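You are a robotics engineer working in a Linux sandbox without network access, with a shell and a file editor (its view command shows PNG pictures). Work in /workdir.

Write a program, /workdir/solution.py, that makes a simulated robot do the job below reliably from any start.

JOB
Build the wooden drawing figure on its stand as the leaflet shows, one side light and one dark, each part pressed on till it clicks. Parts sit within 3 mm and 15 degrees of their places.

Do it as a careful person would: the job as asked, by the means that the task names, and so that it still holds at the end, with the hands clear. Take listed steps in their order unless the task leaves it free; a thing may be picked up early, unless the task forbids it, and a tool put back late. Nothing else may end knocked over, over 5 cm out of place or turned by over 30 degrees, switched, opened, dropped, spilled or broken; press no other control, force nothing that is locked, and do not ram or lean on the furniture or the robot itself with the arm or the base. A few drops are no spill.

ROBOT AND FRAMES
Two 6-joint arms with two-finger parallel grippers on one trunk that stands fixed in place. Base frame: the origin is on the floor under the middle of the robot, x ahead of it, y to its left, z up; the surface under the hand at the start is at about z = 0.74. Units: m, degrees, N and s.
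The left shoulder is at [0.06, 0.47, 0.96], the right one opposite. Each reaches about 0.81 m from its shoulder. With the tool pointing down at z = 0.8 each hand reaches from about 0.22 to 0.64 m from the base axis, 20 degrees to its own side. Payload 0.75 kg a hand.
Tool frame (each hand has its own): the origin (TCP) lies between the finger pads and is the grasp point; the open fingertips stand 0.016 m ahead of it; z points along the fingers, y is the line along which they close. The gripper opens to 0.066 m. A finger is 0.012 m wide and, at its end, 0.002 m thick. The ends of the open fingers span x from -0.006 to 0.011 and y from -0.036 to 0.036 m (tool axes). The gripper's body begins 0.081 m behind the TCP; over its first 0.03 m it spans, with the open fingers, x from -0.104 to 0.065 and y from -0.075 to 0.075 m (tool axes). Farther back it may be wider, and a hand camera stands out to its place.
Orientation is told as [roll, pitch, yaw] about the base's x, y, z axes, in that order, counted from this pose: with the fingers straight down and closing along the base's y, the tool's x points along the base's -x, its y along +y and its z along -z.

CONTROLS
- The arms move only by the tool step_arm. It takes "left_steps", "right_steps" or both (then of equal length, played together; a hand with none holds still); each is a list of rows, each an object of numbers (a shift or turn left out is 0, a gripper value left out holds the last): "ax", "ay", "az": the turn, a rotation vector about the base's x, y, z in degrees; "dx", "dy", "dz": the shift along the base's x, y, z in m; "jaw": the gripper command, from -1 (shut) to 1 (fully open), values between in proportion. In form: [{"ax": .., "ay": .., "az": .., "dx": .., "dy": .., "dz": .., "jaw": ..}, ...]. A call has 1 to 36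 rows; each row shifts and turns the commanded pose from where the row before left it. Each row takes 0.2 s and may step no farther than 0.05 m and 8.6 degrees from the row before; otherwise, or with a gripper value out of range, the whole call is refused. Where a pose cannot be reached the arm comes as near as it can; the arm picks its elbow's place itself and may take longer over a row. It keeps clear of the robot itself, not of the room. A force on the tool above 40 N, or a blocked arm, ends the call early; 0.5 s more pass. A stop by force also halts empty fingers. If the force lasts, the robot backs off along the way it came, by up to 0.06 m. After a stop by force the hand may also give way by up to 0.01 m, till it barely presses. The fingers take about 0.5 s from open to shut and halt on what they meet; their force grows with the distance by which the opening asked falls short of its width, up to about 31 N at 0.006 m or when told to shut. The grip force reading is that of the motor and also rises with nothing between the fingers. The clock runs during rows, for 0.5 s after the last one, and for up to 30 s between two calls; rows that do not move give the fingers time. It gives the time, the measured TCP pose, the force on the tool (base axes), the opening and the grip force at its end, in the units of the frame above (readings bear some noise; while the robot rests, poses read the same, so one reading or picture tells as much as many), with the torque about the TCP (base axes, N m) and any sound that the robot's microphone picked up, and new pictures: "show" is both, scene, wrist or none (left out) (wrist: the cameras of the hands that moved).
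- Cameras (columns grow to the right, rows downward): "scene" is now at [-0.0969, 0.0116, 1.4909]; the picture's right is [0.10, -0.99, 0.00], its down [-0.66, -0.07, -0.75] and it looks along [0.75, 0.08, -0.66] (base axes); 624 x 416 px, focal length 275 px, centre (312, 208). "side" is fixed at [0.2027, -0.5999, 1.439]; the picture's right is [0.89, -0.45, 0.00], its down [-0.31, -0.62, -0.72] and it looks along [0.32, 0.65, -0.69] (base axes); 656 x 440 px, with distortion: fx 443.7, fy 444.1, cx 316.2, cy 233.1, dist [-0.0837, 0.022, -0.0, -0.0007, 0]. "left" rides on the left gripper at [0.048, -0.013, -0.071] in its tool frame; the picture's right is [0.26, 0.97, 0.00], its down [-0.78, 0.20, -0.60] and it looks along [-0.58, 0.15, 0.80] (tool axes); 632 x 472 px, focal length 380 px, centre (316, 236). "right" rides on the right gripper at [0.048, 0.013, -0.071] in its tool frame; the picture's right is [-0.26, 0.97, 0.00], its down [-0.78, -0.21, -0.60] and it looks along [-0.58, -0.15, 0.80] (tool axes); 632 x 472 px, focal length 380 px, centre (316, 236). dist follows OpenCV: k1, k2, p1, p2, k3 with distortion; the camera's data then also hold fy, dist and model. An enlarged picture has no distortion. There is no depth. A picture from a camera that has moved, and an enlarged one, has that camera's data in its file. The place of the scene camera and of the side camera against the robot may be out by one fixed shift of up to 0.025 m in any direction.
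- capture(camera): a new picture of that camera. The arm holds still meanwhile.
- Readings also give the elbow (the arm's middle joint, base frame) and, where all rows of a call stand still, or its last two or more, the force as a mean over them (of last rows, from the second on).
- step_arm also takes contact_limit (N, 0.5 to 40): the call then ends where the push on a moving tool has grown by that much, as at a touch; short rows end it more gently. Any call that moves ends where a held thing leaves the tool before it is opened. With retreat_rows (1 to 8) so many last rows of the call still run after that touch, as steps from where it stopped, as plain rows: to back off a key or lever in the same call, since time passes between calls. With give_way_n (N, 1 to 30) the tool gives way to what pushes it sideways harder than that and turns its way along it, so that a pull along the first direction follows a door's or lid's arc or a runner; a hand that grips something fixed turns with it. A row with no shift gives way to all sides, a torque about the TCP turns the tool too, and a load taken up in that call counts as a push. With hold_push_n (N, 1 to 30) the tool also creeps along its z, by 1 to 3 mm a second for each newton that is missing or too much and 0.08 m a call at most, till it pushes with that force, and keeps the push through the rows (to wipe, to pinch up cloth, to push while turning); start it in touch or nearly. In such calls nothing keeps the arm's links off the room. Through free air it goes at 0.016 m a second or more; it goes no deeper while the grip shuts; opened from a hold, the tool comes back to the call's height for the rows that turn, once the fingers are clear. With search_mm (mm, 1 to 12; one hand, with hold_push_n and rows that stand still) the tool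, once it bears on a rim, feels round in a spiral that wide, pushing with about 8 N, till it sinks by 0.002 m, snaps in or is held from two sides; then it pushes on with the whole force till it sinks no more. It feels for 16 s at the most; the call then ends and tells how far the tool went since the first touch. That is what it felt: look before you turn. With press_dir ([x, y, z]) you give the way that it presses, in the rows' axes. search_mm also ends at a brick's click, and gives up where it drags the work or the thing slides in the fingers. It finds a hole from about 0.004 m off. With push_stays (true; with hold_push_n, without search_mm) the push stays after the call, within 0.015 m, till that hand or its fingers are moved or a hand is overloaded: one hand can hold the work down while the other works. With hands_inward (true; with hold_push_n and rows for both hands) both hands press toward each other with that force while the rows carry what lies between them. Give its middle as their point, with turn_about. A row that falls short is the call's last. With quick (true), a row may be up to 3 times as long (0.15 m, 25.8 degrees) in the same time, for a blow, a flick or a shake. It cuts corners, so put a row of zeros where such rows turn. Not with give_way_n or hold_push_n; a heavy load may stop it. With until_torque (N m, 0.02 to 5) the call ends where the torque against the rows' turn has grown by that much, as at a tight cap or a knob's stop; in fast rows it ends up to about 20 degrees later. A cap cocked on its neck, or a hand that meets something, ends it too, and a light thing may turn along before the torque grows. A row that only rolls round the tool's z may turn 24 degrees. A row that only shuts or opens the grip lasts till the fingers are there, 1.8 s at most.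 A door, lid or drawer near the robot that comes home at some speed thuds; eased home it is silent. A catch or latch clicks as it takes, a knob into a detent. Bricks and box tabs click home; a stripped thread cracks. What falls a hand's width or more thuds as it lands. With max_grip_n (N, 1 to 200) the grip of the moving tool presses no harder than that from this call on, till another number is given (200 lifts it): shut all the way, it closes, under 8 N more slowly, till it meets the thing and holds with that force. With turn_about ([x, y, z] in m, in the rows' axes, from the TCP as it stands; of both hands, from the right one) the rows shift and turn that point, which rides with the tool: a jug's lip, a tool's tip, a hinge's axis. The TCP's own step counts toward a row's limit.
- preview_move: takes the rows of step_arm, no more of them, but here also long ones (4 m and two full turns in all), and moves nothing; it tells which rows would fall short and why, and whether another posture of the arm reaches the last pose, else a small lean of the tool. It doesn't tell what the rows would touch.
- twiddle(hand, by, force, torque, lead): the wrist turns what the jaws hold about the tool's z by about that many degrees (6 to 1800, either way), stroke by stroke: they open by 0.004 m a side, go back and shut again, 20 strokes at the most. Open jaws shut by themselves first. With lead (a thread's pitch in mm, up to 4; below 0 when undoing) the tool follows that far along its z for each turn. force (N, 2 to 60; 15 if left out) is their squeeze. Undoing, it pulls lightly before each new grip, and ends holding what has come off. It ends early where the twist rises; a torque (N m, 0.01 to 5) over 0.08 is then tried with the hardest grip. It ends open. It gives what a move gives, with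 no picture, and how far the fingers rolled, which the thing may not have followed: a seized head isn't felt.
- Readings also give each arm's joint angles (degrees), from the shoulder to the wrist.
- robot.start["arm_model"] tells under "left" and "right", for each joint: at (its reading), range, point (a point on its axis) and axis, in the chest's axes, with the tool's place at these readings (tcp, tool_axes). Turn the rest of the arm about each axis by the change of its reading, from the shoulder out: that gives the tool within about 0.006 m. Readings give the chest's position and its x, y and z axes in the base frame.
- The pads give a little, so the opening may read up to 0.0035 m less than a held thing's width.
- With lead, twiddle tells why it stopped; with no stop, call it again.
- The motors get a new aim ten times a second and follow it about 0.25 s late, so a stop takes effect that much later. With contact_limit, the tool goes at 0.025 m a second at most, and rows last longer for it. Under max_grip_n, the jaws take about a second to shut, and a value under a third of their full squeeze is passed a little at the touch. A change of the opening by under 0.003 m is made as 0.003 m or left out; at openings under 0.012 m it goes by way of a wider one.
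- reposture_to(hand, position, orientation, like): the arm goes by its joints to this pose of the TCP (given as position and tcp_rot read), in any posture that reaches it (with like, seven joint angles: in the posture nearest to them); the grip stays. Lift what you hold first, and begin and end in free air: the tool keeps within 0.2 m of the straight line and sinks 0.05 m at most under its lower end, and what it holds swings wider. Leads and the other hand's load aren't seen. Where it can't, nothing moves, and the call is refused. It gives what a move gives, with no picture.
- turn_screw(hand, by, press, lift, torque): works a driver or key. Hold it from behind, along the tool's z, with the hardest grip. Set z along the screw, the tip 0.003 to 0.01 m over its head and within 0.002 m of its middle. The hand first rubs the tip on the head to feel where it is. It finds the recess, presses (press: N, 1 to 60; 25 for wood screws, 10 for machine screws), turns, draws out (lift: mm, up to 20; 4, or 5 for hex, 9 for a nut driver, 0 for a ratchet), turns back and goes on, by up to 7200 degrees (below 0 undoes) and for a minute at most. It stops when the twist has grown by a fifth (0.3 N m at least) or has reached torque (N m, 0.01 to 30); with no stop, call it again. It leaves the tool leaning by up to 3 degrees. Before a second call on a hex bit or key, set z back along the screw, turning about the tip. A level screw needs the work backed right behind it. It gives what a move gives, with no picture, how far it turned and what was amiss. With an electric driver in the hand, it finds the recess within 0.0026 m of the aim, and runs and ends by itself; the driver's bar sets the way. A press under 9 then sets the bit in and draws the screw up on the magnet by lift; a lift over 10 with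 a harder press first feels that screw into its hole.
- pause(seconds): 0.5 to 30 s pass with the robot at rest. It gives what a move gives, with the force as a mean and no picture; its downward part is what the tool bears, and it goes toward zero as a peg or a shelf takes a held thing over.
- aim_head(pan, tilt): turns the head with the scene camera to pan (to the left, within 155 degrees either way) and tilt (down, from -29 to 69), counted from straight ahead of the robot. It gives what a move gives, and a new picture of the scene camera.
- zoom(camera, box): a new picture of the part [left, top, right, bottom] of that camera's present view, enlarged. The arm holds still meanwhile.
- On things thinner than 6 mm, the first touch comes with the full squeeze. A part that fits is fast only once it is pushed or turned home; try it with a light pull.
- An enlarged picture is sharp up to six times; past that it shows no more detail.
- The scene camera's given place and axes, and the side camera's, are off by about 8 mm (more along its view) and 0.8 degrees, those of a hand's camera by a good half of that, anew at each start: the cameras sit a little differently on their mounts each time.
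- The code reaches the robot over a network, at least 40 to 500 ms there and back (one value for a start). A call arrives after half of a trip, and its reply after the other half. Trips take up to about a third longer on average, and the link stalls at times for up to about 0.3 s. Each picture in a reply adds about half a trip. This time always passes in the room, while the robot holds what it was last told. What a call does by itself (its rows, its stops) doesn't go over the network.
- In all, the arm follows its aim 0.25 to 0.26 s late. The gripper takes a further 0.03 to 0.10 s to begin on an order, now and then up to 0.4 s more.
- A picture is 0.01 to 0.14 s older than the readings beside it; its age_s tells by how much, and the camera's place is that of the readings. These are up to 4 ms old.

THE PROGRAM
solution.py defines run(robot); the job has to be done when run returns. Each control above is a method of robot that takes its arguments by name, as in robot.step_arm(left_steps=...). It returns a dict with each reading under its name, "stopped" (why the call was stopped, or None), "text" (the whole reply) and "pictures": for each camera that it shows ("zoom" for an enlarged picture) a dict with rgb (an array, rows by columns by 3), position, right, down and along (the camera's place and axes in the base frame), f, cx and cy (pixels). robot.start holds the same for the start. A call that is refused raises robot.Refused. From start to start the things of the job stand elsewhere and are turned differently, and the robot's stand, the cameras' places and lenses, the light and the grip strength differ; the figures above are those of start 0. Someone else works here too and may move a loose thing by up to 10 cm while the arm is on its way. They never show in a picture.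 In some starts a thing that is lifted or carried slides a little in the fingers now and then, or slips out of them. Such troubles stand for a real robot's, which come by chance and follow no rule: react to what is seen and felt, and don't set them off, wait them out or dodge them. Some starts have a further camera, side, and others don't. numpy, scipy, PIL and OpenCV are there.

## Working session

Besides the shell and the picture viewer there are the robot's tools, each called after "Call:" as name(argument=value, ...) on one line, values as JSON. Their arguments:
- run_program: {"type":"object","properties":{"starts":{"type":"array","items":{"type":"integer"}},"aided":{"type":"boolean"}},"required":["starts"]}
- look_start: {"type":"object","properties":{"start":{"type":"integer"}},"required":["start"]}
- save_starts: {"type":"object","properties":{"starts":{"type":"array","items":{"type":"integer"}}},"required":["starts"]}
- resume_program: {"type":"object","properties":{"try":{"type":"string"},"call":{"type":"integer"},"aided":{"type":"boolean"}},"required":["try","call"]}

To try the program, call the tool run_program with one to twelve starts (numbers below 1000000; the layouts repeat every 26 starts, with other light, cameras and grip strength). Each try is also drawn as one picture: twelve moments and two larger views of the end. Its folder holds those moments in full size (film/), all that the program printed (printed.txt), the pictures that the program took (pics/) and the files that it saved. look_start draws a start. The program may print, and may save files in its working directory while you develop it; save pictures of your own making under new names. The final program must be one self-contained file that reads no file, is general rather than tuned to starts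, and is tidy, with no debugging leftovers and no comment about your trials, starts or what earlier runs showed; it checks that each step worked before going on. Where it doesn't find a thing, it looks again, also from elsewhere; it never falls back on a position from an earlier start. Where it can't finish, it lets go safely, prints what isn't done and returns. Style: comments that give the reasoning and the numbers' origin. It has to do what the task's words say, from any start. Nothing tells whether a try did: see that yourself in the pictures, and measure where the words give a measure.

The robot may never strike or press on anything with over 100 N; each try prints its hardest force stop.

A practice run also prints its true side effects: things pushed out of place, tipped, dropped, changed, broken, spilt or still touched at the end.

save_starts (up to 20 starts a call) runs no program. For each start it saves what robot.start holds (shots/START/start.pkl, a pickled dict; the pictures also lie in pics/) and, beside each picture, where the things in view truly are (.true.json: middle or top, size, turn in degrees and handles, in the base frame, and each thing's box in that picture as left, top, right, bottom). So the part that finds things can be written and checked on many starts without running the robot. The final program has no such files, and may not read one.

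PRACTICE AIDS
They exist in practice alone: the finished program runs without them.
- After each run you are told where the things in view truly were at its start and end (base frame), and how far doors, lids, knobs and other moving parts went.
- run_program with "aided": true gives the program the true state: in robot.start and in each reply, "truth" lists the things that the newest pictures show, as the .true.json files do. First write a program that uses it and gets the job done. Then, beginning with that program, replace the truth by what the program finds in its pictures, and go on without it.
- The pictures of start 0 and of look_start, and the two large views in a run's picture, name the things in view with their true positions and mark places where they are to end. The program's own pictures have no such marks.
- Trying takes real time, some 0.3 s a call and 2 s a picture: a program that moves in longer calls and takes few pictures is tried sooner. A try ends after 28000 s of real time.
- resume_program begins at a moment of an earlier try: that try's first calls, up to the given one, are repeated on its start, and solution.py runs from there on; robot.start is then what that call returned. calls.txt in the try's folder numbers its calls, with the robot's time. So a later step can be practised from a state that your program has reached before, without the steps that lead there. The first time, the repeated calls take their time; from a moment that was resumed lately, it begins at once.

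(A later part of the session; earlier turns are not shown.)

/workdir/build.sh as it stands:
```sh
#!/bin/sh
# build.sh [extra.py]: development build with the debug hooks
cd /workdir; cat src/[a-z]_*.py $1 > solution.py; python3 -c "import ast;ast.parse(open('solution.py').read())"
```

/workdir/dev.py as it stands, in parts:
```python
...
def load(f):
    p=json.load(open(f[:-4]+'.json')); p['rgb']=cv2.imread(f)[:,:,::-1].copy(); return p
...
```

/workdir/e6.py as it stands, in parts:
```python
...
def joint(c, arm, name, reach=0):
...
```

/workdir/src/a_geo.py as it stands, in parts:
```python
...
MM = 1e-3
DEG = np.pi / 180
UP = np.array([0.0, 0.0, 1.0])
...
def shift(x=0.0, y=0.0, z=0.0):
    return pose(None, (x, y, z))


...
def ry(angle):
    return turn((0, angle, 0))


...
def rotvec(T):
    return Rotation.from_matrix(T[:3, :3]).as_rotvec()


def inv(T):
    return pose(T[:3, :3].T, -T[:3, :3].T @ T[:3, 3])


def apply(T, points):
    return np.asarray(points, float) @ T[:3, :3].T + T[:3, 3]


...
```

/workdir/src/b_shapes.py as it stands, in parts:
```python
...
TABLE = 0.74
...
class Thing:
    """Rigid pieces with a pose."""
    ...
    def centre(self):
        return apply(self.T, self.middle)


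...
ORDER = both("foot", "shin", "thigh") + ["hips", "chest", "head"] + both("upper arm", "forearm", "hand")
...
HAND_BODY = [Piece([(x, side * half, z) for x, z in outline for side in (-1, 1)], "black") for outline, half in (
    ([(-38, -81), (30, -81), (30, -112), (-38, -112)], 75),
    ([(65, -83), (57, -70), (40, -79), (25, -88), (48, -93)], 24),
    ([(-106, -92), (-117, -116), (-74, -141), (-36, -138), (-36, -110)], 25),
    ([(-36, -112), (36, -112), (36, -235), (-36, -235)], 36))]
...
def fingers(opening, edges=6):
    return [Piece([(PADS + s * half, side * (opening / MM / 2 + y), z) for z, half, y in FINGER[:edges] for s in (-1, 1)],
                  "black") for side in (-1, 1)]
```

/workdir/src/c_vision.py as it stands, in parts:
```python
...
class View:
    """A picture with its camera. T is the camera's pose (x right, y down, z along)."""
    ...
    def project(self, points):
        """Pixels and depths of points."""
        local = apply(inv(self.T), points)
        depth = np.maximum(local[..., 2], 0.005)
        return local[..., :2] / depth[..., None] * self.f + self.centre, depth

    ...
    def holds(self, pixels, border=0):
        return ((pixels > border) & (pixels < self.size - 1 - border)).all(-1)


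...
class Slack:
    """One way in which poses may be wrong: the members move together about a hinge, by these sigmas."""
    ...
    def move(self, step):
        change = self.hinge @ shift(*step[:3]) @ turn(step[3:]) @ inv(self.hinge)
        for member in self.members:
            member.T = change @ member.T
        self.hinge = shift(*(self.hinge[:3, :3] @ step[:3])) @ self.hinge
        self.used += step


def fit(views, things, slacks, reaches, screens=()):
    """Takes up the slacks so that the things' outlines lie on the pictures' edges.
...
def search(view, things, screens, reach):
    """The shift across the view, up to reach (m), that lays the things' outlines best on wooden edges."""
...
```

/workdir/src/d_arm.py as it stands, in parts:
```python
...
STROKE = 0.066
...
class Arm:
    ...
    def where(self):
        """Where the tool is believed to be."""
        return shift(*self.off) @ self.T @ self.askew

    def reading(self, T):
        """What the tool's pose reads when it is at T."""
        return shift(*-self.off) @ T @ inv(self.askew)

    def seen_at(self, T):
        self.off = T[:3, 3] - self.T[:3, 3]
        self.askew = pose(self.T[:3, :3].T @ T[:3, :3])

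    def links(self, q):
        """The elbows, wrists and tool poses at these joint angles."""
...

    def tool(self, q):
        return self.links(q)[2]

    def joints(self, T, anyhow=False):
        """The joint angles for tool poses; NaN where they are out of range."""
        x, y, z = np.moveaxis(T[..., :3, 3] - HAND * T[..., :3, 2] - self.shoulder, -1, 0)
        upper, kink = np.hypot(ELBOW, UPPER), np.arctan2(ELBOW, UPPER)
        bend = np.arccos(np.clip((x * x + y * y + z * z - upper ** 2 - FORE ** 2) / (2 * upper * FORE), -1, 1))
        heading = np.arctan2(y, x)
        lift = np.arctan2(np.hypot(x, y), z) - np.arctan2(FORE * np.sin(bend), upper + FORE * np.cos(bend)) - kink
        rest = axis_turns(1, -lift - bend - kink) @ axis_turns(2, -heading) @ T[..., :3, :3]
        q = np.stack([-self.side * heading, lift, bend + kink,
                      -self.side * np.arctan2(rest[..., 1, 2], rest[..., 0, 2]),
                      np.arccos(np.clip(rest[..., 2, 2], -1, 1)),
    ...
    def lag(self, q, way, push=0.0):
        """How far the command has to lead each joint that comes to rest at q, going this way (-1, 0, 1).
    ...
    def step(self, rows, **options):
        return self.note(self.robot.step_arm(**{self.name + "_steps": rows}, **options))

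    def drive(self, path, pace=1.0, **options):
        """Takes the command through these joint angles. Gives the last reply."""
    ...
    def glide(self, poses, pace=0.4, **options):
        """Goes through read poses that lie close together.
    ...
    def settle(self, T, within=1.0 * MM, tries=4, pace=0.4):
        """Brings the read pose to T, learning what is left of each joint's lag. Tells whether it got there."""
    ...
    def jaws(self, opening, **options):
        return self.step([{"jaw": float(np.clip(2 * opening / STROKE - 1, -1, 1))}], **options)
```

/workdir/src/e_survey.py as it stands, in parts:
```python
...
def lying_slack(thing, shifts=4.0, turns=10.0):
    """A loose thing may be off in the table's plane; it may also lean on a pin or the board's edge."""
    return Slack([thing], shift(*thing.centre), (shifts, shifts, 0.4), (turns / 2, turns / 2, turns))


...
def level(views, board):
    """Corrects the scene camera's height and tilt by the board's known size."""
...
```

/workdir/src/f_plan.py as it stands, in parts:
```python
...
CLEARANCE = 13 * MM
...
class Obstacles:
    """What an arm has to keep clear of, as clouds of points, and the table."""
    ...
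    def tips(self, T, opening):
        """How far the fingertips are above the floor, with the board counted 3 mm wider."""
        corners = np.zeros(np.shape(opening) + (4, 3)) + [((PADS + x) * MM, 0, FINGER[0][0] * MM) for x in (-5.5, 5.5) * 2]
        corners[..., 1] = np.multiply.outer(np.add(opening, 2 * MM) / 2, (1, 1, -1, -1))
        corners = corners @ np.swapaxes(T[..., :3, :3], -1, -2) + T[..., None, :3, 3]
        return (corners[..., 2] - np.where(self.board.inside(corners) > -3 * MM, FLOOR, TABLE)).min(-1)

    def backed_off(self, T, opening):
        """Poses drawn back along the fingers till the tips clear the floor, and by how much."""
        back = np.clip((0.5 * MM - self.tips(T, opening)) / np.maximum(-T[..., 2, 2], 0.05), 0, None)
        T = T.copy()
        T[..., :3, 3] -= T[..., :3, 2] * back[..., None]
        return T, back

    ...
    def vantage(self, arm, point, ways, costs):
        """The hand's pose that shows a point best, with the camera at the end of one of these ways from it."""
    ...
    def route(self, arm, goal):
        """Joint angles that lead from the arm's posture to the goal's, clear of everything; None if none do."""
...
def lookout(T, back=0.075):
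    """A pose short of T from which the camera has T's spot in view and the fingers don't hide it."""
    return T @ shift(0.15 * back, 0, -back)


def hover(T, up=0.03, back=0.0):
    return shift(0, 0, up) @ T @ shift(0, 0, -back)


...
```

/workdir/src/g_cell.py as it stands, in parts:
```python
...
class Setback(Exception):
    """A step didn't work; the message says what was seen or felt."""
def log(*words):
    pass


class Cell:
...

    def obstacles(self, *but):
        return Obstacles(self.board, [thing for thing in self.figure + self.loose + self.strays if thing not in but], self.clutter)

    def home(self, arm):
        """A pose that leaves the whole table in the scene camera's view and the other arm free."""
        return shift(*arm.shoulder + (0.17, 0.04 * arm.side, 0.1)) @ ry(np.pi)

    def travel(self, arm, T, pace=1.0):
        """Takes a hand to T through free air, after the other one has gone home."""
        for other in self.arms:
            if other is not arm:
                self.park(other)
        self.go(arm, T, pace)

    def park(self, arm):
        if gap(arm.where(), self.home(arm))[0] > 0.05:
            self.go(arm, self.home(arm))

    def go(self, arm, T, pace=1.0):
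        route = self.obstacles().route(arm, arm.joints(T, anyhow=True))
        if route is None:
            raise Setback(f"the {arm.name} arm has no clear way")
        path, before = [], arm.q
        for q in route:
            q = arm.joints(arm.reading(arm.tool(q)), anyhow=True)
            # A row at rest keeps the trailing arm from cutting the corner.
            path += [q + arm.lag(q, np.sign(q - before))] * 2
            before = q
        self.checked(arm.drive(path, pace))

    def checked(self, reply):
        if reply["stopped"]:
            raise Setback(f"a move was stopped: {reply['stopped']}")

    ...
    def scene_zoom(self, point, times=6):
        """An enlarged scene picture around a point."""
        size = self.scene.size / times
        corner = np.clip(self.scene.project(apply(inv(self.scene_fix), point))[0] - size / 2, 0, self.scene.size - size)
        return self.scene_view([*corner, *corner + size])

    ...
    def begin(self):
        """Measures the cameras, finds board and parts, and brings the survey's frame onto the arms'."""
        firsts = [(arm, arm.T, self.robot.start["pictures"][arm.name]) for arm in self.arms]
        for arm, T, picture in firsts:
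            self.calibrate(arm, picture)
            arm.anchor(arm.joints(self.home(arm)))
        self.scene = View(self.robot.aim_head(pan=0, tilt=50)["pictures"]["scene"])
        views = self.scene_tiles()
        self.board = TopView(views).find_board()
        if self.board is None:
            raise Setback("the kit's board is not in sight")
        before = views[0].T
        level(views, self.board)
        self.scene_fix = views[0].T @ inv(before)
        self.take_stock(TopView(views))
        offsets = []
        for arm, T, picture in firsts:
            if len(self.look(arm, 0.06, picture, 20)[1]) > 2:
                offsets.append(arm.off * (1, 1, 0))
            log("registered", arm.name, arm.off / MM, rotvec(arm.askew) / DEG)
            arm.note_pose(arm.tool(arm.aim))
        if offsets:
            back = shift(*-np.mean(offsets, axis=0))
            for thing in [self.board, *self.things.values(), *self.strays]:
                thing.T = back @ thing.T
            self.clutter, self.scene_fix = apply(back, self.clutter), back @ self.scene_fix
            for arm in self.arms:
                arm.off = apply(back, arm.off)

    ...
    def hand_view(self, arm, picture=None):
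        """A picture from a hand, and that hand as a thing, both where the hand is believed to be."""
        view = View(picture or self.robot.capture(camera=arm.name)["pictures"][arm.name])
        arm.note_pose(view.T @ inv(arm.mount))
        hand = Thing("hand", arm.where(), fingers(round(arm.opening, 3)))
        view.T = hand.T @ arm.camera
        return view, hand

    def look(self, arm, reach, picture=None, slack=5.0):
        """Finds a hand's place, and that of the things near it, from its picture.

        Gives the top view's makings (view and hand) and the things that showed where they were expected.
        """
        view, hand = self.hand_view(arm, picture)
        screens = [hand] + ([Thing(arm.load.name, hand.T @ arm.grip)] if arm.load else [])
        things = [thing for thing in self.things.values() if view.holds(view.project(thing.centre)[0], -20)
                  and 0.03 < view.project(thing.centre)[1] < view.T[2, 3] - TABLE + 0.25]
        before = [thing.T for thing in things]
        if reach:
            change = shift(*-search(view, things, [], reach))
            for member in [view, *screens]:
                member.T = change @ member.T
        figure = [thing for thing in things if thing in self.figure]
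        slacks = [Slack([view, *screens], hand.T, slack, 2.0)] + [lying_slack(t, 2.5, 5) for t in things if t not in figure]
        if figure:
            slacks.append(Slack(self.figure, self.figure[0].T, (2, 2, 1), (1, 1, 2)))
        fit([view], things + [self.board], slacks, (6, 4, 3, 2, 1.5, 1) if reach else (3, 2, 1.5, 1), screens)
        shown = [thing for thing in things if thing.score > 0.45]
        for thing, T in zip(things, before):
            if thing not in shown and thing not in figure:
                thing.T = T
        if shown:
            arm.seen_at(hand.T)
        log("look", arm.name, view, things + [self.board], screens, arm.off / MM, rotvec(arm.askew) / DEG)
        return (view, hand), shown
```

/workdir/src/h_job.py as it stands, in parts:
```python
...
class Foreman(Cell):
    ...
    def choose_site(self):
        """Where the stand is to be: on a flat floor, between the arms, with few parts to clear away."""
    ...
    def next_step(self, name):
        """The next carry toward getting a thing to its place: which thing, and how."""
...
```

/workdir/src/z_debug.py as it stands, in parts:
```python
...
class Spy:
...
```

```bash
cd /workdir && cat runs/012_start4/printed.txt | cut -c1-260 | head -60; cat runs/017_start1/log.txt | cut -c1-300; sed -n 1,45p runs/017_start1/raw.txt | cut -c1-200
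```

```text
c0 0s calibrated left 0.66 [2.2 1.9 -1.6]
c1 1s calibrated right 0.67 [-5.0 -3.3 9.9]
c11 37s stock {'light hand': np.float64(1.79), 'head': np.float64(1.78), 'dark upper arm': np.float64(1.72), 'dark thigh': np.float64(1.72), 'light shin': np.float64(1.71), 'stand': np.float64(1.71), 'light thigh': np.float64(1.69), 'dark foot': np.float64(1.6
c11 37s look left d001 he:0.91 lith:0.93 lifa:0.78 bo:0.91 [-7.3 17.2 7.5] [0.6 -1.5 -0.6]
c11 37s registered left [-7.3 17.2 7.5] [0.6 -1.5 -0.6]
c11 38s look right d002 daupar:0.88 dath:0.88 st:0.89 dafo:0.84 ch:0.70 liupar:0.87 dash:0.92 dafa:0.86 bo:0.95 [-8.4 12.5 1.4] [0.5 2.6 -0.2]
c11 38s registered right [-8.4 12.5 1.4] [0.5 2.6 -0.2]
c11 38s light foot None
c11 38s dark foot None
c11 39s light shin (np.float64(0.013209101871613905), 'left', np.int64(10))
c13 53s look left d003 liha:0.93 lish:0.91 lith:0.83 bo:0.65 [-3.2 -1.1 -0.4] [-1.8 -1.6 -0.6]
c16 57s look left d004 liha:0.90 lish:0.90 bo:0.57 [-2.8 -0.6 -0.9] [-2.1 -1.1 -0.5]
c16 57s settled True miss [0.6 0.1 -23.6] [-0.2 0.4 0.1] tips 23.45 cost 0.01
c19 60s look left d005 liha:0.83 lish:0.88 bo:0.76 [-1.7 -0.4 -0.6] [-1.5 -2.0 -1.1]
c19 60s settled True miss [1.4 0.9 -0.7] [0.4 -1.0 -0.6] tips 1.43 cost 0.03
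c21 62s closed 15.10 15.21 33.00
c23 66s held d006 lish:0.83 [-0.3 1.5 -1.4] [0.1 -0.2 -1.0] 15.10
c25 73s joint d007 st:0.76 lish:0.71 rel [-3.4 0.8 35.9] [1.0 0.2 90.0] inhand [-0.1 -0.0 0.2] [0.1 0.1 -0.0] off [-1.9 4.0 -1.9] [-1.7 -1.8 -0.8]
c29 79s joint d008 st:0.79 lish:0.75 rel [-6.2 -0.6 18.3] [1.4 1.1 90.1] inhand [-0.1 0.0 0.1] [0.0 -0.4 0.0] off [-2.5 8.1 -3.0] [-1.7 0.2 -0.8]
c29 79s truth [0.0 21.0 87.0] 100.00 3 stand [462.0 70.0 830.0] -90.00 0
c33 84s joint d009 st:0.78 lish:0.73 rel [-3.7 0.1 11.7] [0.1 -0.6 90.1] inhand [-0.0 -0.0 0.0] [-0.1 -0.0 0.1] off [-2.7 11.3 -3.3] [-1.7 -0.3 -0.7]
c33 84s truth [1.0 17.0 80.0] 100.00 2 stand [462.0 70.0 830.0] -90.00 0
c38 92s joint d010 st:0.77 lish:0.76 rel [-1.4 -0.9 12.8] [-0.3 -0.4 90.0] inhand [0.0 0.0 -0.1] [0.0 0.1 -0.0] off [-3.1 12.9 -3.4] [-2.0 -0.8 -0.7]
c38 92s truth [0.0 13.0 81.0] 100.00 2 stand [462.0 70.0 830.0] -90.00 0
c39 93s down [0.8 -0.5 -6.5] [-9.9 5.0 4.9]
c40 95s joint d011 st:0.71 lish:0.72 rel [0.5 0.7 6.0] [0.3 -0.2 89.3] inhand [0.1 -0.0 -0.0] [0.0 0.1 -0.0] off [-2.2 10.9 -3.6] [-1.2 -0.4 -0.5]
c41 96s down [0.7 -0.4 -13.0] [-8.1 3.7 5.2]
c42 98s joint d012 st:0.81 lish:0.73 rel [5.1 0.1 -0.1] [0.9 1.2 89.9] inhand [0.0 0.0 0.0] [-0.0 0.0 0.0] off [-2.5 5.3 -3.1] [-1.6 0.8 -1.0]
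c43 99s push 4 [-0.2 0.2 -18.7] [0.5 0.1 -0.2] [-1.9 0.8 4.0] 15.10
c44 101s push 8 [-1.0 0.9 -21.1] [0.8 0.0 -0.3] [-0.9 0.5 7.3] 15.10
c45 103s push 12 [-1.3 0.6 -21.3] [0.8 0.2 -0.2] [-0.5 -0.7 12.3] 15.10
c46 105s push 16 [-1.6 0.3 -24.4] [1.2 0.3 -0.0] [2.8 -2.5 11.0] 15.10
c47 107s push 20 [-2.5 2.6 -33.3] [1.9 0.8 -0.0] [-1.1 -1.4 13.7] 13.30
c48 109s push 25 [-2.4 2.6 -33.5] [2.0 0.7 0.1] [2.9 -2.6 18.1] 13.30
c49 111s joint d013 st:0.81 lish:0.22 rel [1.0 -1.9 -20.1] [3.3 2.1 89.0] inhand [-0.8 0.6 -0.6] [-0.5 0.2 1.4] off [-1.8 4.8 -3.3] [-1.0 1.0 -0.7]
c49 111s truth [-3.0 14.0 59.0] 103.00 5 stand [462.0 70.0 830.0] -90.00 0
c53 119s truth [-36.0 -2.0 28.0] 136.00 88 stand [462.0 70.0 830.0] -90.00 0
c2 6s [47.7 28.9 99.2 124.3 51.0 -93.1]
c4 11s [nan nan nan nan nan nan]
#1 reposture_to {'hand': 'left', 'position': [0.22999999999999995, 0.5096999999999999, 1.0601], 'orientation': [-2.484821929044796e-15, 1.2722218725854067e-14, -1.7655625192200634e-31], 'like': [-13.2
time_s: 2.0
left_position: [0.2314, 0.5093, 1.0579]
left_tcp_rot: [-0.1, 0.6, -0.1]
left_force: [5.6, -0.7, 4.0]
left_moment: [-0.01, -0.07, 0.11]
left_finger_gap: 0.066
left_grasp_force: 0.0
left_joint angles: [-12.8, -34.6, 0.0, 121.4, -0.1, 94.0, -13.0]
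left_elbow: [-0.0579, 0.443, 1.2411]
right_position: [0.3445, -0.0679, 0.9843]
right_tcp_rot: [-1.0, 0.9, -0.2]
right_force: [-0.3, 0.0, 0.0]
right_moment: [0.03, -0.09, -0.01]
right_finger_gap: 0.066
right_grasp_force: 0.1
right_joint angles: [54.6, 29.0, 0.0, 62.9, 0.2, 89.6, 54.8]
right_elbow: [0.1739, -0.3089, 1.194]
chest position: [0.0, -0.0003, 0.9601]
chest axes: [[1.0, 0.0001, 0.0], [-0.0001, 1.0, 0.0], [0.0, 0.0, 1.0]]
head pan, tilt: [16.7, 59.1]
#2 reposture_to {'hand': 'right', 'position': [0.22999999999999995, -0.5103, 1.0601], 'orientation': [2.484821929044796e-15, 1.2722218725854067e-14, 1.7655625192200634e-31], 'like': [-13.2405199151872
time_s: 4.2
left_position: [0.231, 0.5093, 1.0575]
left_tcp_rot: [-0.1, 0.7, -0.1]
left_force: [4.4, 0.2, 4.0]
left_moment: [0.02, -0.05, 0.12]
left_finger_gap: 0.066
left_grasp_force: 0.1
left_joint angles: [-12.9, -34.7, 0.0, 121.5, -0.1, 94.0, -13.1]
left_elbow: [-0.059, 0.4431, 1.2409]
right_position: [0.2312, -0.5098, 1.0582]
right_tcp_rot: [0.1, 0.6, -0.1]
right_force: [5.7, 0.0, 3.6]
right_moment: [0.02, -0.11, -0.15]
right_finger_gap: 0.066
right_grasp_force: 0.1
right_joint angles: [-13.0, -34.6, 0.0, 121.3, -0.1, 94.0, -12.9]
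right_elbow: [-0.0579, -0.443, 1.241]
chest position: [0.0, -0.0003, 0.9601]
chest axes: [[1.0, -0.0001, 0.0], [0.0001, 1.0, 0.0], [0.0, 0.0, 1.0]]
head pan, tilt: [16.7, 59.1]
#3 reposture_to {'hand': 'left', 'position': [0.3599999999999034, -0.050000000000209044, 1.0000000000001141], 'orientation': [-86.58208805201596, -43.5868491782226, 3.199638009552298e-12], 'like': [47
time_s: 9.0
left_position: [0.3587, -0.0462, 0.9877]
```

View /workdir/runs/012_start4/film.png

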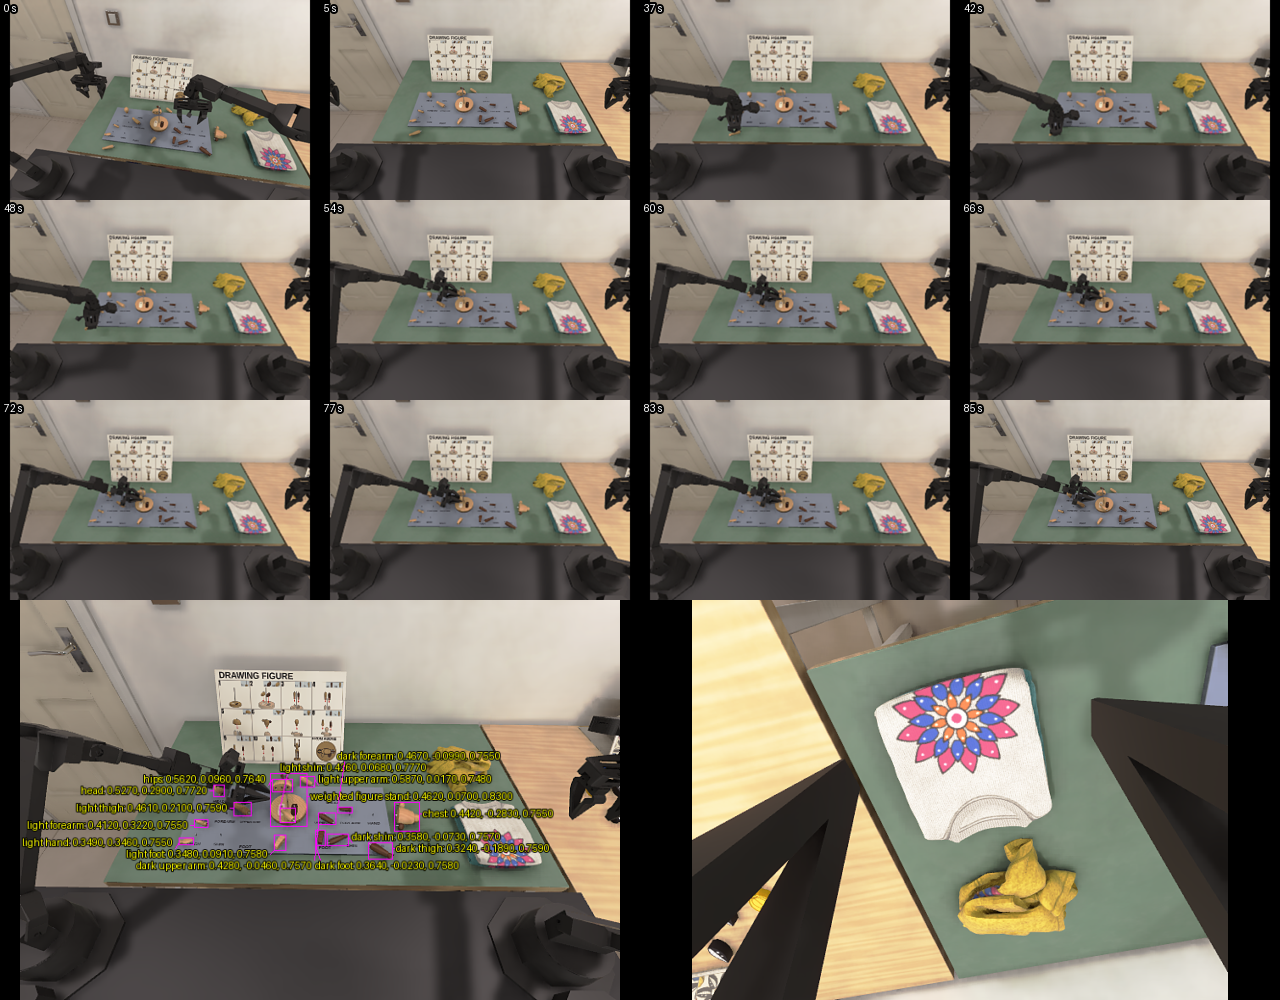

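```bash
cd /workdir && ls runs/017_start1/pics | head -30; for f in $(ls runs/0*/pics/*zoom*.json | tail -1); do cat $f; done; echo; grep -l '"left"\|"right"' runs/0*/calls.txt | head; grep -h "zoom" runs/00[1-9]*/calls.txt | grep -v scene | head -3; python3 - <<'E'
import json,glob
for f in sorted(glob.glob('/workdir/runs/012_start4/pics/*zoom*.json'))[:3]:
    d=json.load(open(f)); print({k:d[k] for k in d if k!='rgb'})
E
```

```text
000_left.json
000_left.png
000_right.json
000_right.png
000_scene.json
000_scene.png
000_side.json
000_side.png
003_scene.json
003_scene.png
005_zoom.json
005_zoom.png
{"position": [-0.1006, 0.0001, 1.484], "right": [0.0007, -1.0, 0.0], "down": [-0.7073, -0.0005, -0.7069], "along": [0.7069, 0.0005, -0.7073], "f": 770.2, "cx": 363.0, "cy": 182.2, "age_s": 0.095}
3 4.0 s zoom
4 4.6 s zoom
5 5.1 s zoom
{'position': [-0.1071, 0.0, 1.475], 'right': [0.0005, -1.0, 0.0], 'down': [-0.7657, -0.0004, -0.6431], 'along': [0.6431, 0.0003, -0.7657], 'f': 1606.6, 'cx': 927.2, 'cy': 305.8, 'age_s': 0.049}
{'position': [-0.1071, 0.0, 1.475], 'right': [0.0005, -1.0, 0.0], 'down': [-0.7657, -0.0004, -0.6431], 'along': [0.6431, 0.0003, -0.7657], 'f': 1606.6, 'cx': 518.4, 'cy': 305.8, 'age_s': 0.028}
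{'position': [-0.1071, 0.0, 1.475], 'right': [0.0005, -1.0, 0.0], 'down': [-0.7657, -0.0004, -0.6431], 'along': [0.6431, 0.0003, -0.7657], 'f': 1606.6, 'cx': 109.2, 'cy': 305.8, 'age_s': 0.04}
```

```bash
cd /workdir && python3 - <<'E'
import re
p='src/g_cell.py'; s=open(p).read()
a=s.index('    def look(self, arm, reach')
s=s[:a]+'''    def look(self, arm, reach, picture=None):
        """Finds a hand's place, and that of the things near it, from its picture.

        The hand may be off by about reach. Gives the picture's view, the hand, and the things that showed.
        """
        view, hand = self.hand_view(arm, picture)
        screens = [hand] + ([Thing(arm.load.name, hand.T @ arm.grip)] if arm.load else [])
        rig = [view, *screens]
        things = [thing for thing in self.things.values() if view.holds(view.project(thing.centre)[0], -20)
                  and 0.03 < view.project(thing.centre)[1] < view.T[2, 3] - TABLE + 0.25]
        before = [thing.T for thing in things]
        slack = Slack(rig, hand.T, max(2, reach / MM / 3), 2.5 if reach else 1)
        if reach:
            slack.move(np.r_[-search(view, things, [], reach) @ hand.T[:3, :3], 0, 0, 0])
            fit([view], things + [self.board], [slack], (10, 8, 6, 5, 4, 3), screens)
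        # The figure is the one thing that stays put. Without it, board and parts share out what they disagree.
        free = [lying_slack(thing, 2.5, 5) for thing in things if thing not in self.figure or not self.placed]
        free.append(Slack([self.board], self.board.T, (1.5, 1.5, 0.01), (0.001, 0.001, 0.2)))
        fit([view], things + [self.board], [slack] + free, (4, 3, 2, 1.5, 1) if reach else (3, 2, 1.5, 1), screens)
        shown = [thing for thing in things if thing.score > 0.45]
        for thing, T in zip(things, before):
            if thing not in shown:
                thing.T = T
        if shown:
            arm.seen_at(hand.T)
        log("look", arm.name, view, things + [self.board], screens, arm.off / MM, rotvec(arm.askew) / DEG)
        return view, hand, shown
'''
s=s.replace("if len(self.look(arm, 0.06, picture, 20)[1]) > 2:","if len(self.look(arm, 0.06, picture)[2]) > 2:")
s=s.replace('''    def obstacles(self, *but):
        return Obstacles(self.board, [thing for thing in self.figure + self.loose + self.strays if thing not in but], self.clutter)
''','''    def obstacles(self, *but):
        """What stands on the table. An arm that is left out has the other arm in its way, too."""
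        others = [other.cloud() for other in self.arms if other not in but and any(arm in but for arm in self.arms)]
        return Obstacles(self.board, [thing for thing in self.figure + self.loose + self.strays if thing not in but],
                         np.vstack([self.clutter, *others]))

    def other(self, arm):
        return self.arms[arm is self.arms[0]]
''')
s=s.replace('''        for other in self.arms:
            if other is not arm:
                self.park(other)
        self.go(arm, T, pace)''','''        self.park(self.other(arm))
        self.go(arm, T, pace)''')
s=s.replace("route = self.obstacles().route(","route = self.obstacles(arm).route(")
open(p,'w').write(s)
p='src/d_arm.py'; s=open(p).read()
s=s.replace('''    def tool(self, q):
        return self.links(q)[2]
''','''    def tool(self, q):
        return self.links(q)[2]

    def cloud(self):
        """Points on hand, load and forearm."""
        pieces = [*HAND_BODY, *fingers(round(self.opening, 2))]
        corners = [piece.points for piece in pieces] + ([apply(self.grip, self.load.points[::20])] if self.load else [])
        local = np.vstack([(points[:, None] * share + points * (1 - share)).reshape(-1, 3) for points in corners for share in (0.25, 0.5)])
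        elbow, wrist, _ = self.links(self.q)
        around = np.vstack([np.eye(3), -np.eye(3)]) * 0.04
        local = local[np.unique(np.round(local / 0.012), axis=0, return_index=True)[1]]
        return np.vstack([apply(self.where(), local), (np.linspace(elbow, wrist, 12)[:, None] + around).reshape(-1, 3)])
''')
open(p,'w').write(s)
E
cat > src/i_work.py <<'E'
# ---------------------------------------------------------------------------
# Handling the parts
# ---------------------------------------------------------------------------

class Worker(Foreman):
    """Takes parts, puts them down and presses them on."""

    def take(self, name, step):
        arm, thing = step.arm, self.things[name]
        thing.T, opening = step.start, min(step.width + CLEARANCE, STROKE)

        def goal():
            return self.obstacles(thing).backed_off(thing.T @ step.grip, opening)[0]
        self.travel(arm, lookout(goal()))
        if thing not in self.look(arm, 0.025)[2]:
            raise Setback(f"the {name} doesn't show where it lay")
        arm.jaws(opening)
        for back, within in ((0.025, 3 * MM), (0, 1 * MM), (0, 1 * MM)):
            arm.settle(arm.reading(goal() @ shift(0, 0, -back)), within)
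            self.look(arm, 0)
            miss = (inv(goal()) @ arm.where())[:3, 3]
            log("miss", miss / MM, rotvec(inv(goal()) @ arm.where()) / DEG, "tips", self.obstacles().tips(arm.where(), arm.opening) / MM)
            if (np.abs(miss) < np.multiply((2.5, 2, 1.5), MM)).all():
                break
        arm.jaws(0)
        arm.step([{}])
        log("closed", arm.opening / MM, step.width / MM)
        # The pads centre and square the part; along their faces it stays as it lay.
        slip = inv(arm.where()) @ thing.T @ step.grip
        arm.grip = shift(slip[0, 3], 0, slip[2, 3]) @ ry(rotvec(slip)[1]) @ inv(step.grip)
        arm.load, arm.source = self.things.pop(name), arm.T
        if name == "stand":
            arm.weight = 5.9
        self.checked(arm.glide([hover(arm.T, 0.02), hover(arm.T, 0.05)]))
        self.look_in_hand(arm)

    def look_in_hand(self, arm):
        view, hand = self.hand_view(arm)
        part = Thing(arm.load.name, hand.T @ arm.grip)
        slack = Slack([part], hand.T @ shift(0, 0, 0.008), (3, 1.5, 3), (4, 10, 3))
        fit([view], [part], [slack], (5, 4, 3, 2, 1, 1), [hand])
        arm.grip = inv(hand.T) @ part.T
        log("held", view, [part], [hand], slack.used[:3] / MM, slack.used[3:] / DEG, arm.opening / MM)

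    def let_go(self, arm, T):
        """Opens the hand a little, leaving its load at T, and draws it back."""
        thing, arm.load, arm.weight = arm.load, None, 0.0
        thing.T, self.things[thing.name] = T, thing
        arm.jaws(min(arm.opening + 9 * MM, STROKE))
        arm.step([{}])
        self.checked(arm.glide([arm.T @ shift(0, 0, -0.025), lookout(arm.T)]))
        return thing

    def put(self, step):
        arm = step.arm

        def goal():
            T = step.goal @ inv(arm.grip)
            return hover(T, max(0, -self.obstacles().tips(T, arm.opening)))
        self.travel(arm, hover(goal(), 0.04))
        self.look(arm, 0.02)
        arm.settle(arm.reading(hover(goal(), 0.012)), 2 * MM)
        self.look(arm, 0)
        self.checked(arm.glide([arm.reading(hover(goal(), -2 * MM))], 0.2))
        log("put down", (arm.where() @ arm.grip - step.goal)[:3, 3] / MM, arm.force)
        if arm.weight:
            arm.weight = 0.0
            arm.glide([arm.reading(hover(goal(), -1 * MM))], 0.2)
        T = arm.where() @ arm.grip
        thing = self.let_go(arm, shift(*T[:2, 3] - step.goal[:2, 3], 0) @ step.goal)
        self.look(arm, 0.01)
        return thing

    def post_watcher(self, arm, point):
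        """Brings a hand to where it sees a joint from the front and its own side, nearly level. Tells whether it can."""
        options = list(itertools.product((0.24, 0.30), (25, 40, 55), (12, 22, 34)))
        ways = [far * np.array([-np.sin(a * DEG) * np.cos(e * DEG), arm.side * np.cos(a * DEG) * np.cos(e * DEG), np.sin(e * DEG)])
                for far, a, e in options]
        costs = [((a - 35) / 20) ** 2 + ((e - 12) / 15) ** 2 + 5 * far for far, a, e in options]
        T = self.obstacles(arm).vantage(arm, point, ways, costs)
        if T is None:
            return False
        self.go(arm, T)
        return bool(self.look(arm, 0.04)[2])

    def hand_zoom(self, arm, view, point):
        """An enlarged picture of the 0.15 m around a point in a hand's view."""
        pixel, depth = view.project(point)
        size = view.size * min(0.15 * view.f / depth / view.size[0], 1)
        corner = np.clip(pixel - size / 2, 0, view.size - size)
        return self.hand_view(arm, self.robot.zoom(camera=arm.name, box=[*corner.tolist(), *(corner + size).tolist()])["pictures"]["zoom"])[0]

    def sight(self, arm, watcher, seat, reach):
        """Measures the held part against the figure, from all sides that can see the joint."""
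        point = seat[:3, 3] + 0.015 * UP
        views = [self.scene_zoom(point)]
        if watcher:
            whole = View(self.robot.start["pictures"][watcher.name])
            whole.T = watcher.where() @ watcher.camera
            views.append(self.hand_zoom(watcher, whole, point))
        own, hand = self.hand_view(arm)
        part = Thing(arm.load.name, hand.T @ arm.grip)
        rig, hole = [own, hand, part], shift(*part.T[:3, 3])
        figure = [thing for thing in self.figure if thing.name == "stand" or abs(thing.centre[2] - point[2]) < 0.12]
        slacks = [Slack([view], shift(*point), 4, turns) for view, turns in zip(views, (0.3, 1.5))]
        if reach:
            for view, slack in zip(views, slacks):
                slack.move(np.r_[-search(view, figure, [hand, part], 0.008), 0, 0, 0])
            fit(views, figure, slacks, (3, 2, 1.5), [hand, part])
            across = np.vstack([view.T[:3, :2].T for view in views])
            found = np.concatenate([search(view, [part], [hand, *figure], reach) @ view.T[:3, :2] for view in views])
            change = shift(*np.linalg.solve(across.T @ across + 0.02 * np.eye(3), across.T @ found))
            for member in rig:
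                member.T = change @ member.T
        slacks += [Slack(rig, hole, 5, 2.5), Slack([part], hand.T @ shift(0, 0, 0.008), (1.5, 0.7, 1.5), (2, 4, 2))]
        spread = fit(views + [own], figure + [part], slacks, (4, 3, 2, 1.5, 1, 0.7) if reach else (2.5, 1.5, 1, 0.7), [hand])
        arm.seen_at(hand.T)
        arm.grip = inv(hand.T) @ part.T
        self.scene_fix = shift(*slacks[0].used[:3]) @ self.scene_fix
        if watcher:
            watcher.seen_at(views[1].T @ inv(watcher.camera))
        miss = inv(seat) @ part.T
        for view in views + [own]:
            log("  ", view, figure + [part], [hand])
        log("sight", miss[:3, 3] / MM, rotvec(miss) / DEG, "sigma", np.sqrt(np.diag(spread))[-12:-9] / MM * 10, "inhand", slacks[-1].used[:3] / MM,
            slacks[-1].used[3:] / DEG, "off", arm.off / MM, rotvec(arm.askew) / DEG)
        return miss

    def mount(self, step):
        arm, name = step.arm, step.arm.load.name
        seat = step.goal
        self.travel(arm, hover(seat @ inv(arm.grip), 0.03))
        watcher = self.other(arm)
        if not self.post_watcher(watcher, seat[:3, 3]):
            watcher = None
        self.sight(arm, watcher, seat, 0.015)
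        for _ in range(3):
            arm.settle(arm.reading(seat @ shift(0, 0, 0.012) @ inv(arm.grip)), 0.7 * MM)
            miss = self.sight(arm, watcher, seat, 0)
            if np.linalg.norm(miss[:2, 3]) < 0.8 * MM:
                break
        self.press(arm, watcher, seat)

    def press(self, arm, watcher, seat):
        def tell(*words):
            log(*words, (inv(seat) @ arm.where() @ arm.grip)[:3, 3] / MM, arm.force, arm.opening / MM)
        for up in (0.005, 0.0):
            arm.glide([arm.reading(seat @ shift(0, 0, up) @ inv(arm.grip))], 0.2)
            tell("down", up)
        self.sight(arm, watcher, seat, 0)
        way, q = arm.last
        for push in (3, 6, 9, 12, 15, 18, 22):
            reply = arm.drive([q + arm.lag(q, way, push)], 0.2)
            tell("push", push)
            if "click" in reply["text"]:
                break
        arm.drive([q + arm.lag(q, 0)], 0.3)
        self.sight(arm, watcher, seat, 0)
        thing = self.let_go(arm, seat)
        self.built.append(thing.name)
E
cat > e8.py <<'E'
def tr(c, name):
    pass
def run(robot):
    c = Worker(Spy(robot)); c.begin()
    c.site = c.choose_site(); c.placed = c.site is c.things['stand'].T
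    log('site', c.site[:3, 3] / MM, c.placed)
    try:
      for name in ([] if c.placed else ['stand']) + ORDER[:4]:
        for k in range(4):
            nm, st = c.next_step(name)
            log('STEP', nm, st.arm.name, st.cost, st.final, st.rough, (st.goal @ st.grip)[:3, 2] * 10, (st.goal @ st.grip)[:3, 0] * 10)
            c.take(nm, st)
            if st.final and nm != 'stand': c.mount(st)
            else: c.put(st)
            if st.final: break
        if name == 'stand': c.placed = True
    except Setback as e: print('setback', e)
E
./build.sh e8.py
```

```text
(no output)
```

Call:
run_program(starts=[1,4,7,16])

```text
start 1: the program ran to its end; ended at 8 s after 9 calls; force stops 0; side effects: none; picture: runs/018_start1/film.png
truly, at the start (base frame, m): weighted figure stand middle [0.462, 0.02, 0.83], turned -90.0 degrees; light foot middle [0.602, -0.057, 0.749], turned 177.0 degrees; light shin middle [0.313, 0.248, 0.756], turned -180.0 degrees; light thigh middle [0.614, 0.214, 0.75], turned 100.0 degrees; dark foot middle [0.365, -0.057, 0.758], turned 86.0 degrees; dark shin middle [0.404, -0.12, 0.757], turned 61.0 degrees; dark thigh middle [0.477, -0.13, 0.759], turned 100.0 degrees; hips middle [0.416, 0.152, 0.764], turned 145.0 degrees; chest middle [0.311, -0.029, 0.762], turned -87.0 degrees; head middle [0.527, 0.24, 0.772], turned -90.0 degrees; light upper arm middle [0.569, 0.08, 0.757], turned -1.0 degrees; light forearm middle [0.391, 0.291, 0.755], turned -10.0 degrees; light hand middle [0.459, 0.243, 0.755], turned 8.0 degrees; dark upper arm middle [0.406, -0.073, 0.757], turned 96.0 degrees; dark forearm middle [0.468, -0.092, 0.755], turned -66.0 degrees; dark hand middle [0.54, -0.182, 0.755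], turned 100.0 degrees
truly, at the end (base frame, m): weighted figure stand middle [0.462, 0.02, 0.83], turned -90.0 degrees; light foot middle [0.602, -0.057, 0.749], turned 177.0 degrees; light shin middle [0.313, 0.248, 0.756], turned -180.0 degrees; light thigh middle [0.614, 0.214, 0.75], turned 100.0 degrees; dark foot middle [0.365, -0.057, 0.758], turned 86.0 degrees; dark shin middle [0.404, -0.12, 0.757], turned 61.0 degrees; dark thigh middle [0.477, -0.13, 0.759], turned 100.0 degrees; hips middle [0.416, 0.152, 0.764], turned 145.0 degrees; chest middle [0.311, -0.029, 0.762], turned -87.0 degrees; head middle [0.527, 0.24, 0.772], turned -90.0 degrees; light upper arm middle [0.569, 0.08, 0.757], turned -1.0 degrees; light forearm middle [0.391, 0.291, 0.755], turned -10.0 degrees; light hand middle [0.459, 0.243, 0.755], turned 8.0 degrees; dark upper arm middle [0.406, -0.073, 0.757], turned 96.0 degrees; dark forearm middle [0.468, -0.092, 0.755], turned -66.0 degrees; dark hand middle [0.54, -0.182, 0.755], turned 100.0 degrees
setback the right arm has no clear way

start 4: the program ran to its end; ended at 9 s after 11 calls; force stops 0; side effects: none; picture: runs/018_start4/film.png
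truly, at the start (base frame, m): weighted figure stand middle [0.462, 0.07, 0.83], turned -90.0 degrees; light foot middle [0.348, 0.091, 0.758], turned -30.0 degrees; light shin middle [0.276, 0.313, 0.749], turned 112.0 degrees; light thigh middle [0.461, 0.21, 0.759], turned 131.0 degrees; dark foot middle [0.364, -0.023, 0.758], turned -10.0 degrees; dark shin middle [0.358, -0.073, 0.757], turned 19.0 degrees; dark thigh middle [0.324, -0.189, 0.759], turned 162.0 degrees; hips middle [0.562, 0.096, 0.764], turned 89.0 degrees; chest middle [0.442, -0.283, 0.755], turned 171.0 degrees; head middle [0.527, 0.29, 0.772], turned -90.0 degrees; light upper arm middle [0.587, 0.017, 0.748], turned -50.0 degrees; light forearm middle [0.412, 0.322, 0.755], turned -14.0 degrees; light hand middle [0.349, 0.346, 0.755], turned 24.0 degrees; dark upper arm middle [0.428, -0.046, 0.757], turned -46.0 degrees; dark forearm middle [0.467, -0.099, 0.755], turned -2.0 degrees; dark hand middle [0.61, 0.095, 0.746], turned 132.0 degrees
truly, at the end (base frame, m): weighted figure stand middle [0.462, 0.07, 0.83], turned -90.0 degrees; light foot middle [0.348, 0.091, 0.758], turned -30.0 degrees; light shin middle [0.276, 0.313, 0.749], turned 112.0 degrees; light thigh middle [0.461, 0.21, 0.759], turned 131.0 degrees; dark foot middle [0.364, -0.023, 0.758], turned -10.0 degrees; dark shin middle [0.358, -0.073, 0.757], turned 19.0 degrees; dark thigh middle [0.324, -0.189, 0.759], turned 162.0 degrees; hips middle [0.562, 0.096, 0.764], turned 89.0 degrees; chest middle [0.442, -0.283, 0.755], turned 171.0 degrees; head middle [0.527, 0.29, 0.772], turned -90.0 degrees; light upper arm middle [0.587, 0.017, 0.748], turned -50.0 degrees; light forearm middle [0.412, 0.322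, 0.755], turned -14.0 degrees; light hand middle [0.349, 0.346, 0.755], turned 24.0 degrees; dark upper arm middle [0.428, -0.046, 0.757], turned -46.0 degrees; dark forearm middle [0.467, -0.099, 0.755], turned -2.0 degrees; dark hand middle [0.61, 0.095, 0.746], turned 132.0 degrees
setback the left arm has no clear way

start 7: the program ran to its end; ended at 7 s after 9 calls; force stops 0; side effects: none; picture: runs/018_start7/film.png
truly, at the start (base frame, m): weighted figure stand middle [0.462, -0.08, 0.83], turned -90.0 degrees; light foot middle [0.595, -0.125, 0.749], turned -37.0 degrees; light shin middle [0.44, 0.14, 0.757], turned -41.0 degrees; light thigh middle [0.344, 0.2, 0.759], turned 99.0 degrees; dark foot middle [0.34, -0.303, 0.758], turned 46.0 degrees; dark shin middle [0.457, -0.318, 0.757], turned -88.0 degrees; dark thigh middle [0.624, -0.265, 0.75], turned -148.0 degrees; hips middle [0.555, -0.022, 0.764], turned -96.0 degrees; chest middle [0.326, -0.438, 0.755], turned 173.0 degrees; head middle [0.527, 0.14, 0.772], turned -90.0 degrees; light upper arm middle [0.274, -0.191, 0.748], turned 173.0 degrees; light forearm middle [0.52, 0.19, 0.755], turned -11.0 degrees; light hand middle [0.606, 0.147, 0.746], turned -54.0 degrees; dark upper arm middle [0.464, -0.209, 0.757], turned 180.0 degrees; dark forearm middle [0.396, -0.306, 0.755], turned 60.0 degrees; dark hand middle [0.491, -0.348, 0.755], turned 151.0 degrees
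truly, at the end (base frame, m): weighted figure stand middle [0.462, -0.08, 0.83], turned -90.0 degrees; light foot middle [0.595, -0.125, 0.749], turned -37.0 degrees; light shin middle [0.44, 0.14, 0.757], turned -41.0 degrees; light thigh middle [0.344, 0.2, 0.759], turned 99.0 degrees; dark foot middle [0.34, -0.303, 0.758], turned 46.0 degrees; dark shin middle [0.457, -0.318, 0.757], turned -88.0 degrees; dark thigh middle [0.624, -0.265, 0.75], turned -148.0 degrees; hips middle [0.555, -0.022, 0.764], turned -96.0 degrees; chest middle [0.326, -0.438, 0.755], turned 173.0 degrees; head middle [0.527, 0.14, 0.772], turned -90.0 degrees; light upper arm middle [0.274, -0.191, 0.748], turned 173.0 degrees; light forearm middle [0.52, 0.19, 0.755], turned -11.0 degrees; light hand middle [0.606, 0.147, 0.746], turned -54.0 degrees; dark upper arm middle [0.464, -0.209, 0.757], turned 180.0 degrees; dark forearm middle [0.396, -0.306, 0.755], turned 60.0 degrees; dark hand middle [0.491, -0.348, 0.755], turned 151.0 degrees
setback the right arm has no clear way

start 16: the program crashed; ended at 6 s after 9 calls; force stops 0; side effects: none; picture: runs/018_start16/film.png
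truly, at the start (base frame, m): weighted figure stand middle [0.461, 0.027, 0.83], turned -95.0 degrees; light foot middle [0.59, 0.042, 0.749], turned 13.0 degrees; light shin middle [0.42, 0.231, 0.757], turned 115.0 degrees; light thigh middle [0.382, 0.318, 0.759], turned 79.0 degrees; dark foot middle [0.347, -0.043, 0.758], turned -140.0 degrees; dark shin middle [0.357, -0.161, 0.757], turned 99.0 degrees; dark thigh middle [0.347, -0.244, 0.759], turned 50.0 degrees; hips middle [0.311, 0.098, 0.759], turned -165.0 degrees; chest middle [0.547, -0.128, 0.763], turned -97.0 degrees; head middle [0.545, 0.241, 0.772], turned -95.0 degrees; light upper arm middle [0.423, 0.352, 0.748], turned 117.0 degrees; light forearm middle [0.574, 0.305, 0.755], turned 36.0 degrees; light hand middle [0.532, 0.312, 0.755], turned -100.0 degrees; dark upper arm middle [0.439, -0.081, 0.777], turned -95.0 degrees; dark forearm middle [0.401, -0.073, 0.755], turned 0.0 degrees; dark hand middle [0.486, -0.231, 0.755], turned 140.0 degrees
truly, at the end (base frame, m): weighted figure stand middle [0.461, 0.027, 0.83], turned -95.0 degrees; light foot middle [0.59, 0.042, 0.749], turned 13.0 degrees; light shin middle [0.42, 0.231, 0.757], turned 115.0 degrees; light thigh middle [0.382, 0.318, 0.759], turned 79.0 degrees; dark foot middle [0.347, -0.043, 0.758], turned -140.0 degrees; dark shin middle [0.357, -0.161, 0.757], turned 99.0 degrees; dark thigh middle [0.347, -0.244, 0.759], turned 50.0 degrees; hips middle [0.311, 0.098, 0.759], turned -165.0 degrees; chest middle [0.547, -0.128, 0.763], turned -97.0 degrees; head middle [0.545, 0.241, 0.772], turned -95.0 degrees; light upper arm middle [0.423, 0.352, 0.748], turned 117.0 degrees; light forearm middle [0.574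, 0.305, 0.755], turned 36.0 degrees; light hand middle [0.532, 0.312, 0.755], turned -100.0 degrees; dark upper arm middle [0.439, -0.081, 0.777], turned -95.0 degrees; dark forearm middle [0.401, -0.073, 0.755], turned 0.0 degrees; dark hand middle [0.486, -0.231, 0.755], turned 140.0 degrees
Traceback (most recent call last):
  File "solution.py", line 1852, in run
    nm, st = c.next_step(name)
             ~~~~~~~~~~~^^^^^^
  File "solution.py", line 1610, in next_step
    step = self.planner(name).direct()
           ~~~~~~~~~~~~^^^^^^
  File "solution.py", line 1583, in planner
    thing, coming = self.things[name], ORDER[len(self.built):ORDER.index(name)] if name in ORDER else []
                    ~~~~~~~~~~~^^^^^^
KeyError: 'light foot'
```

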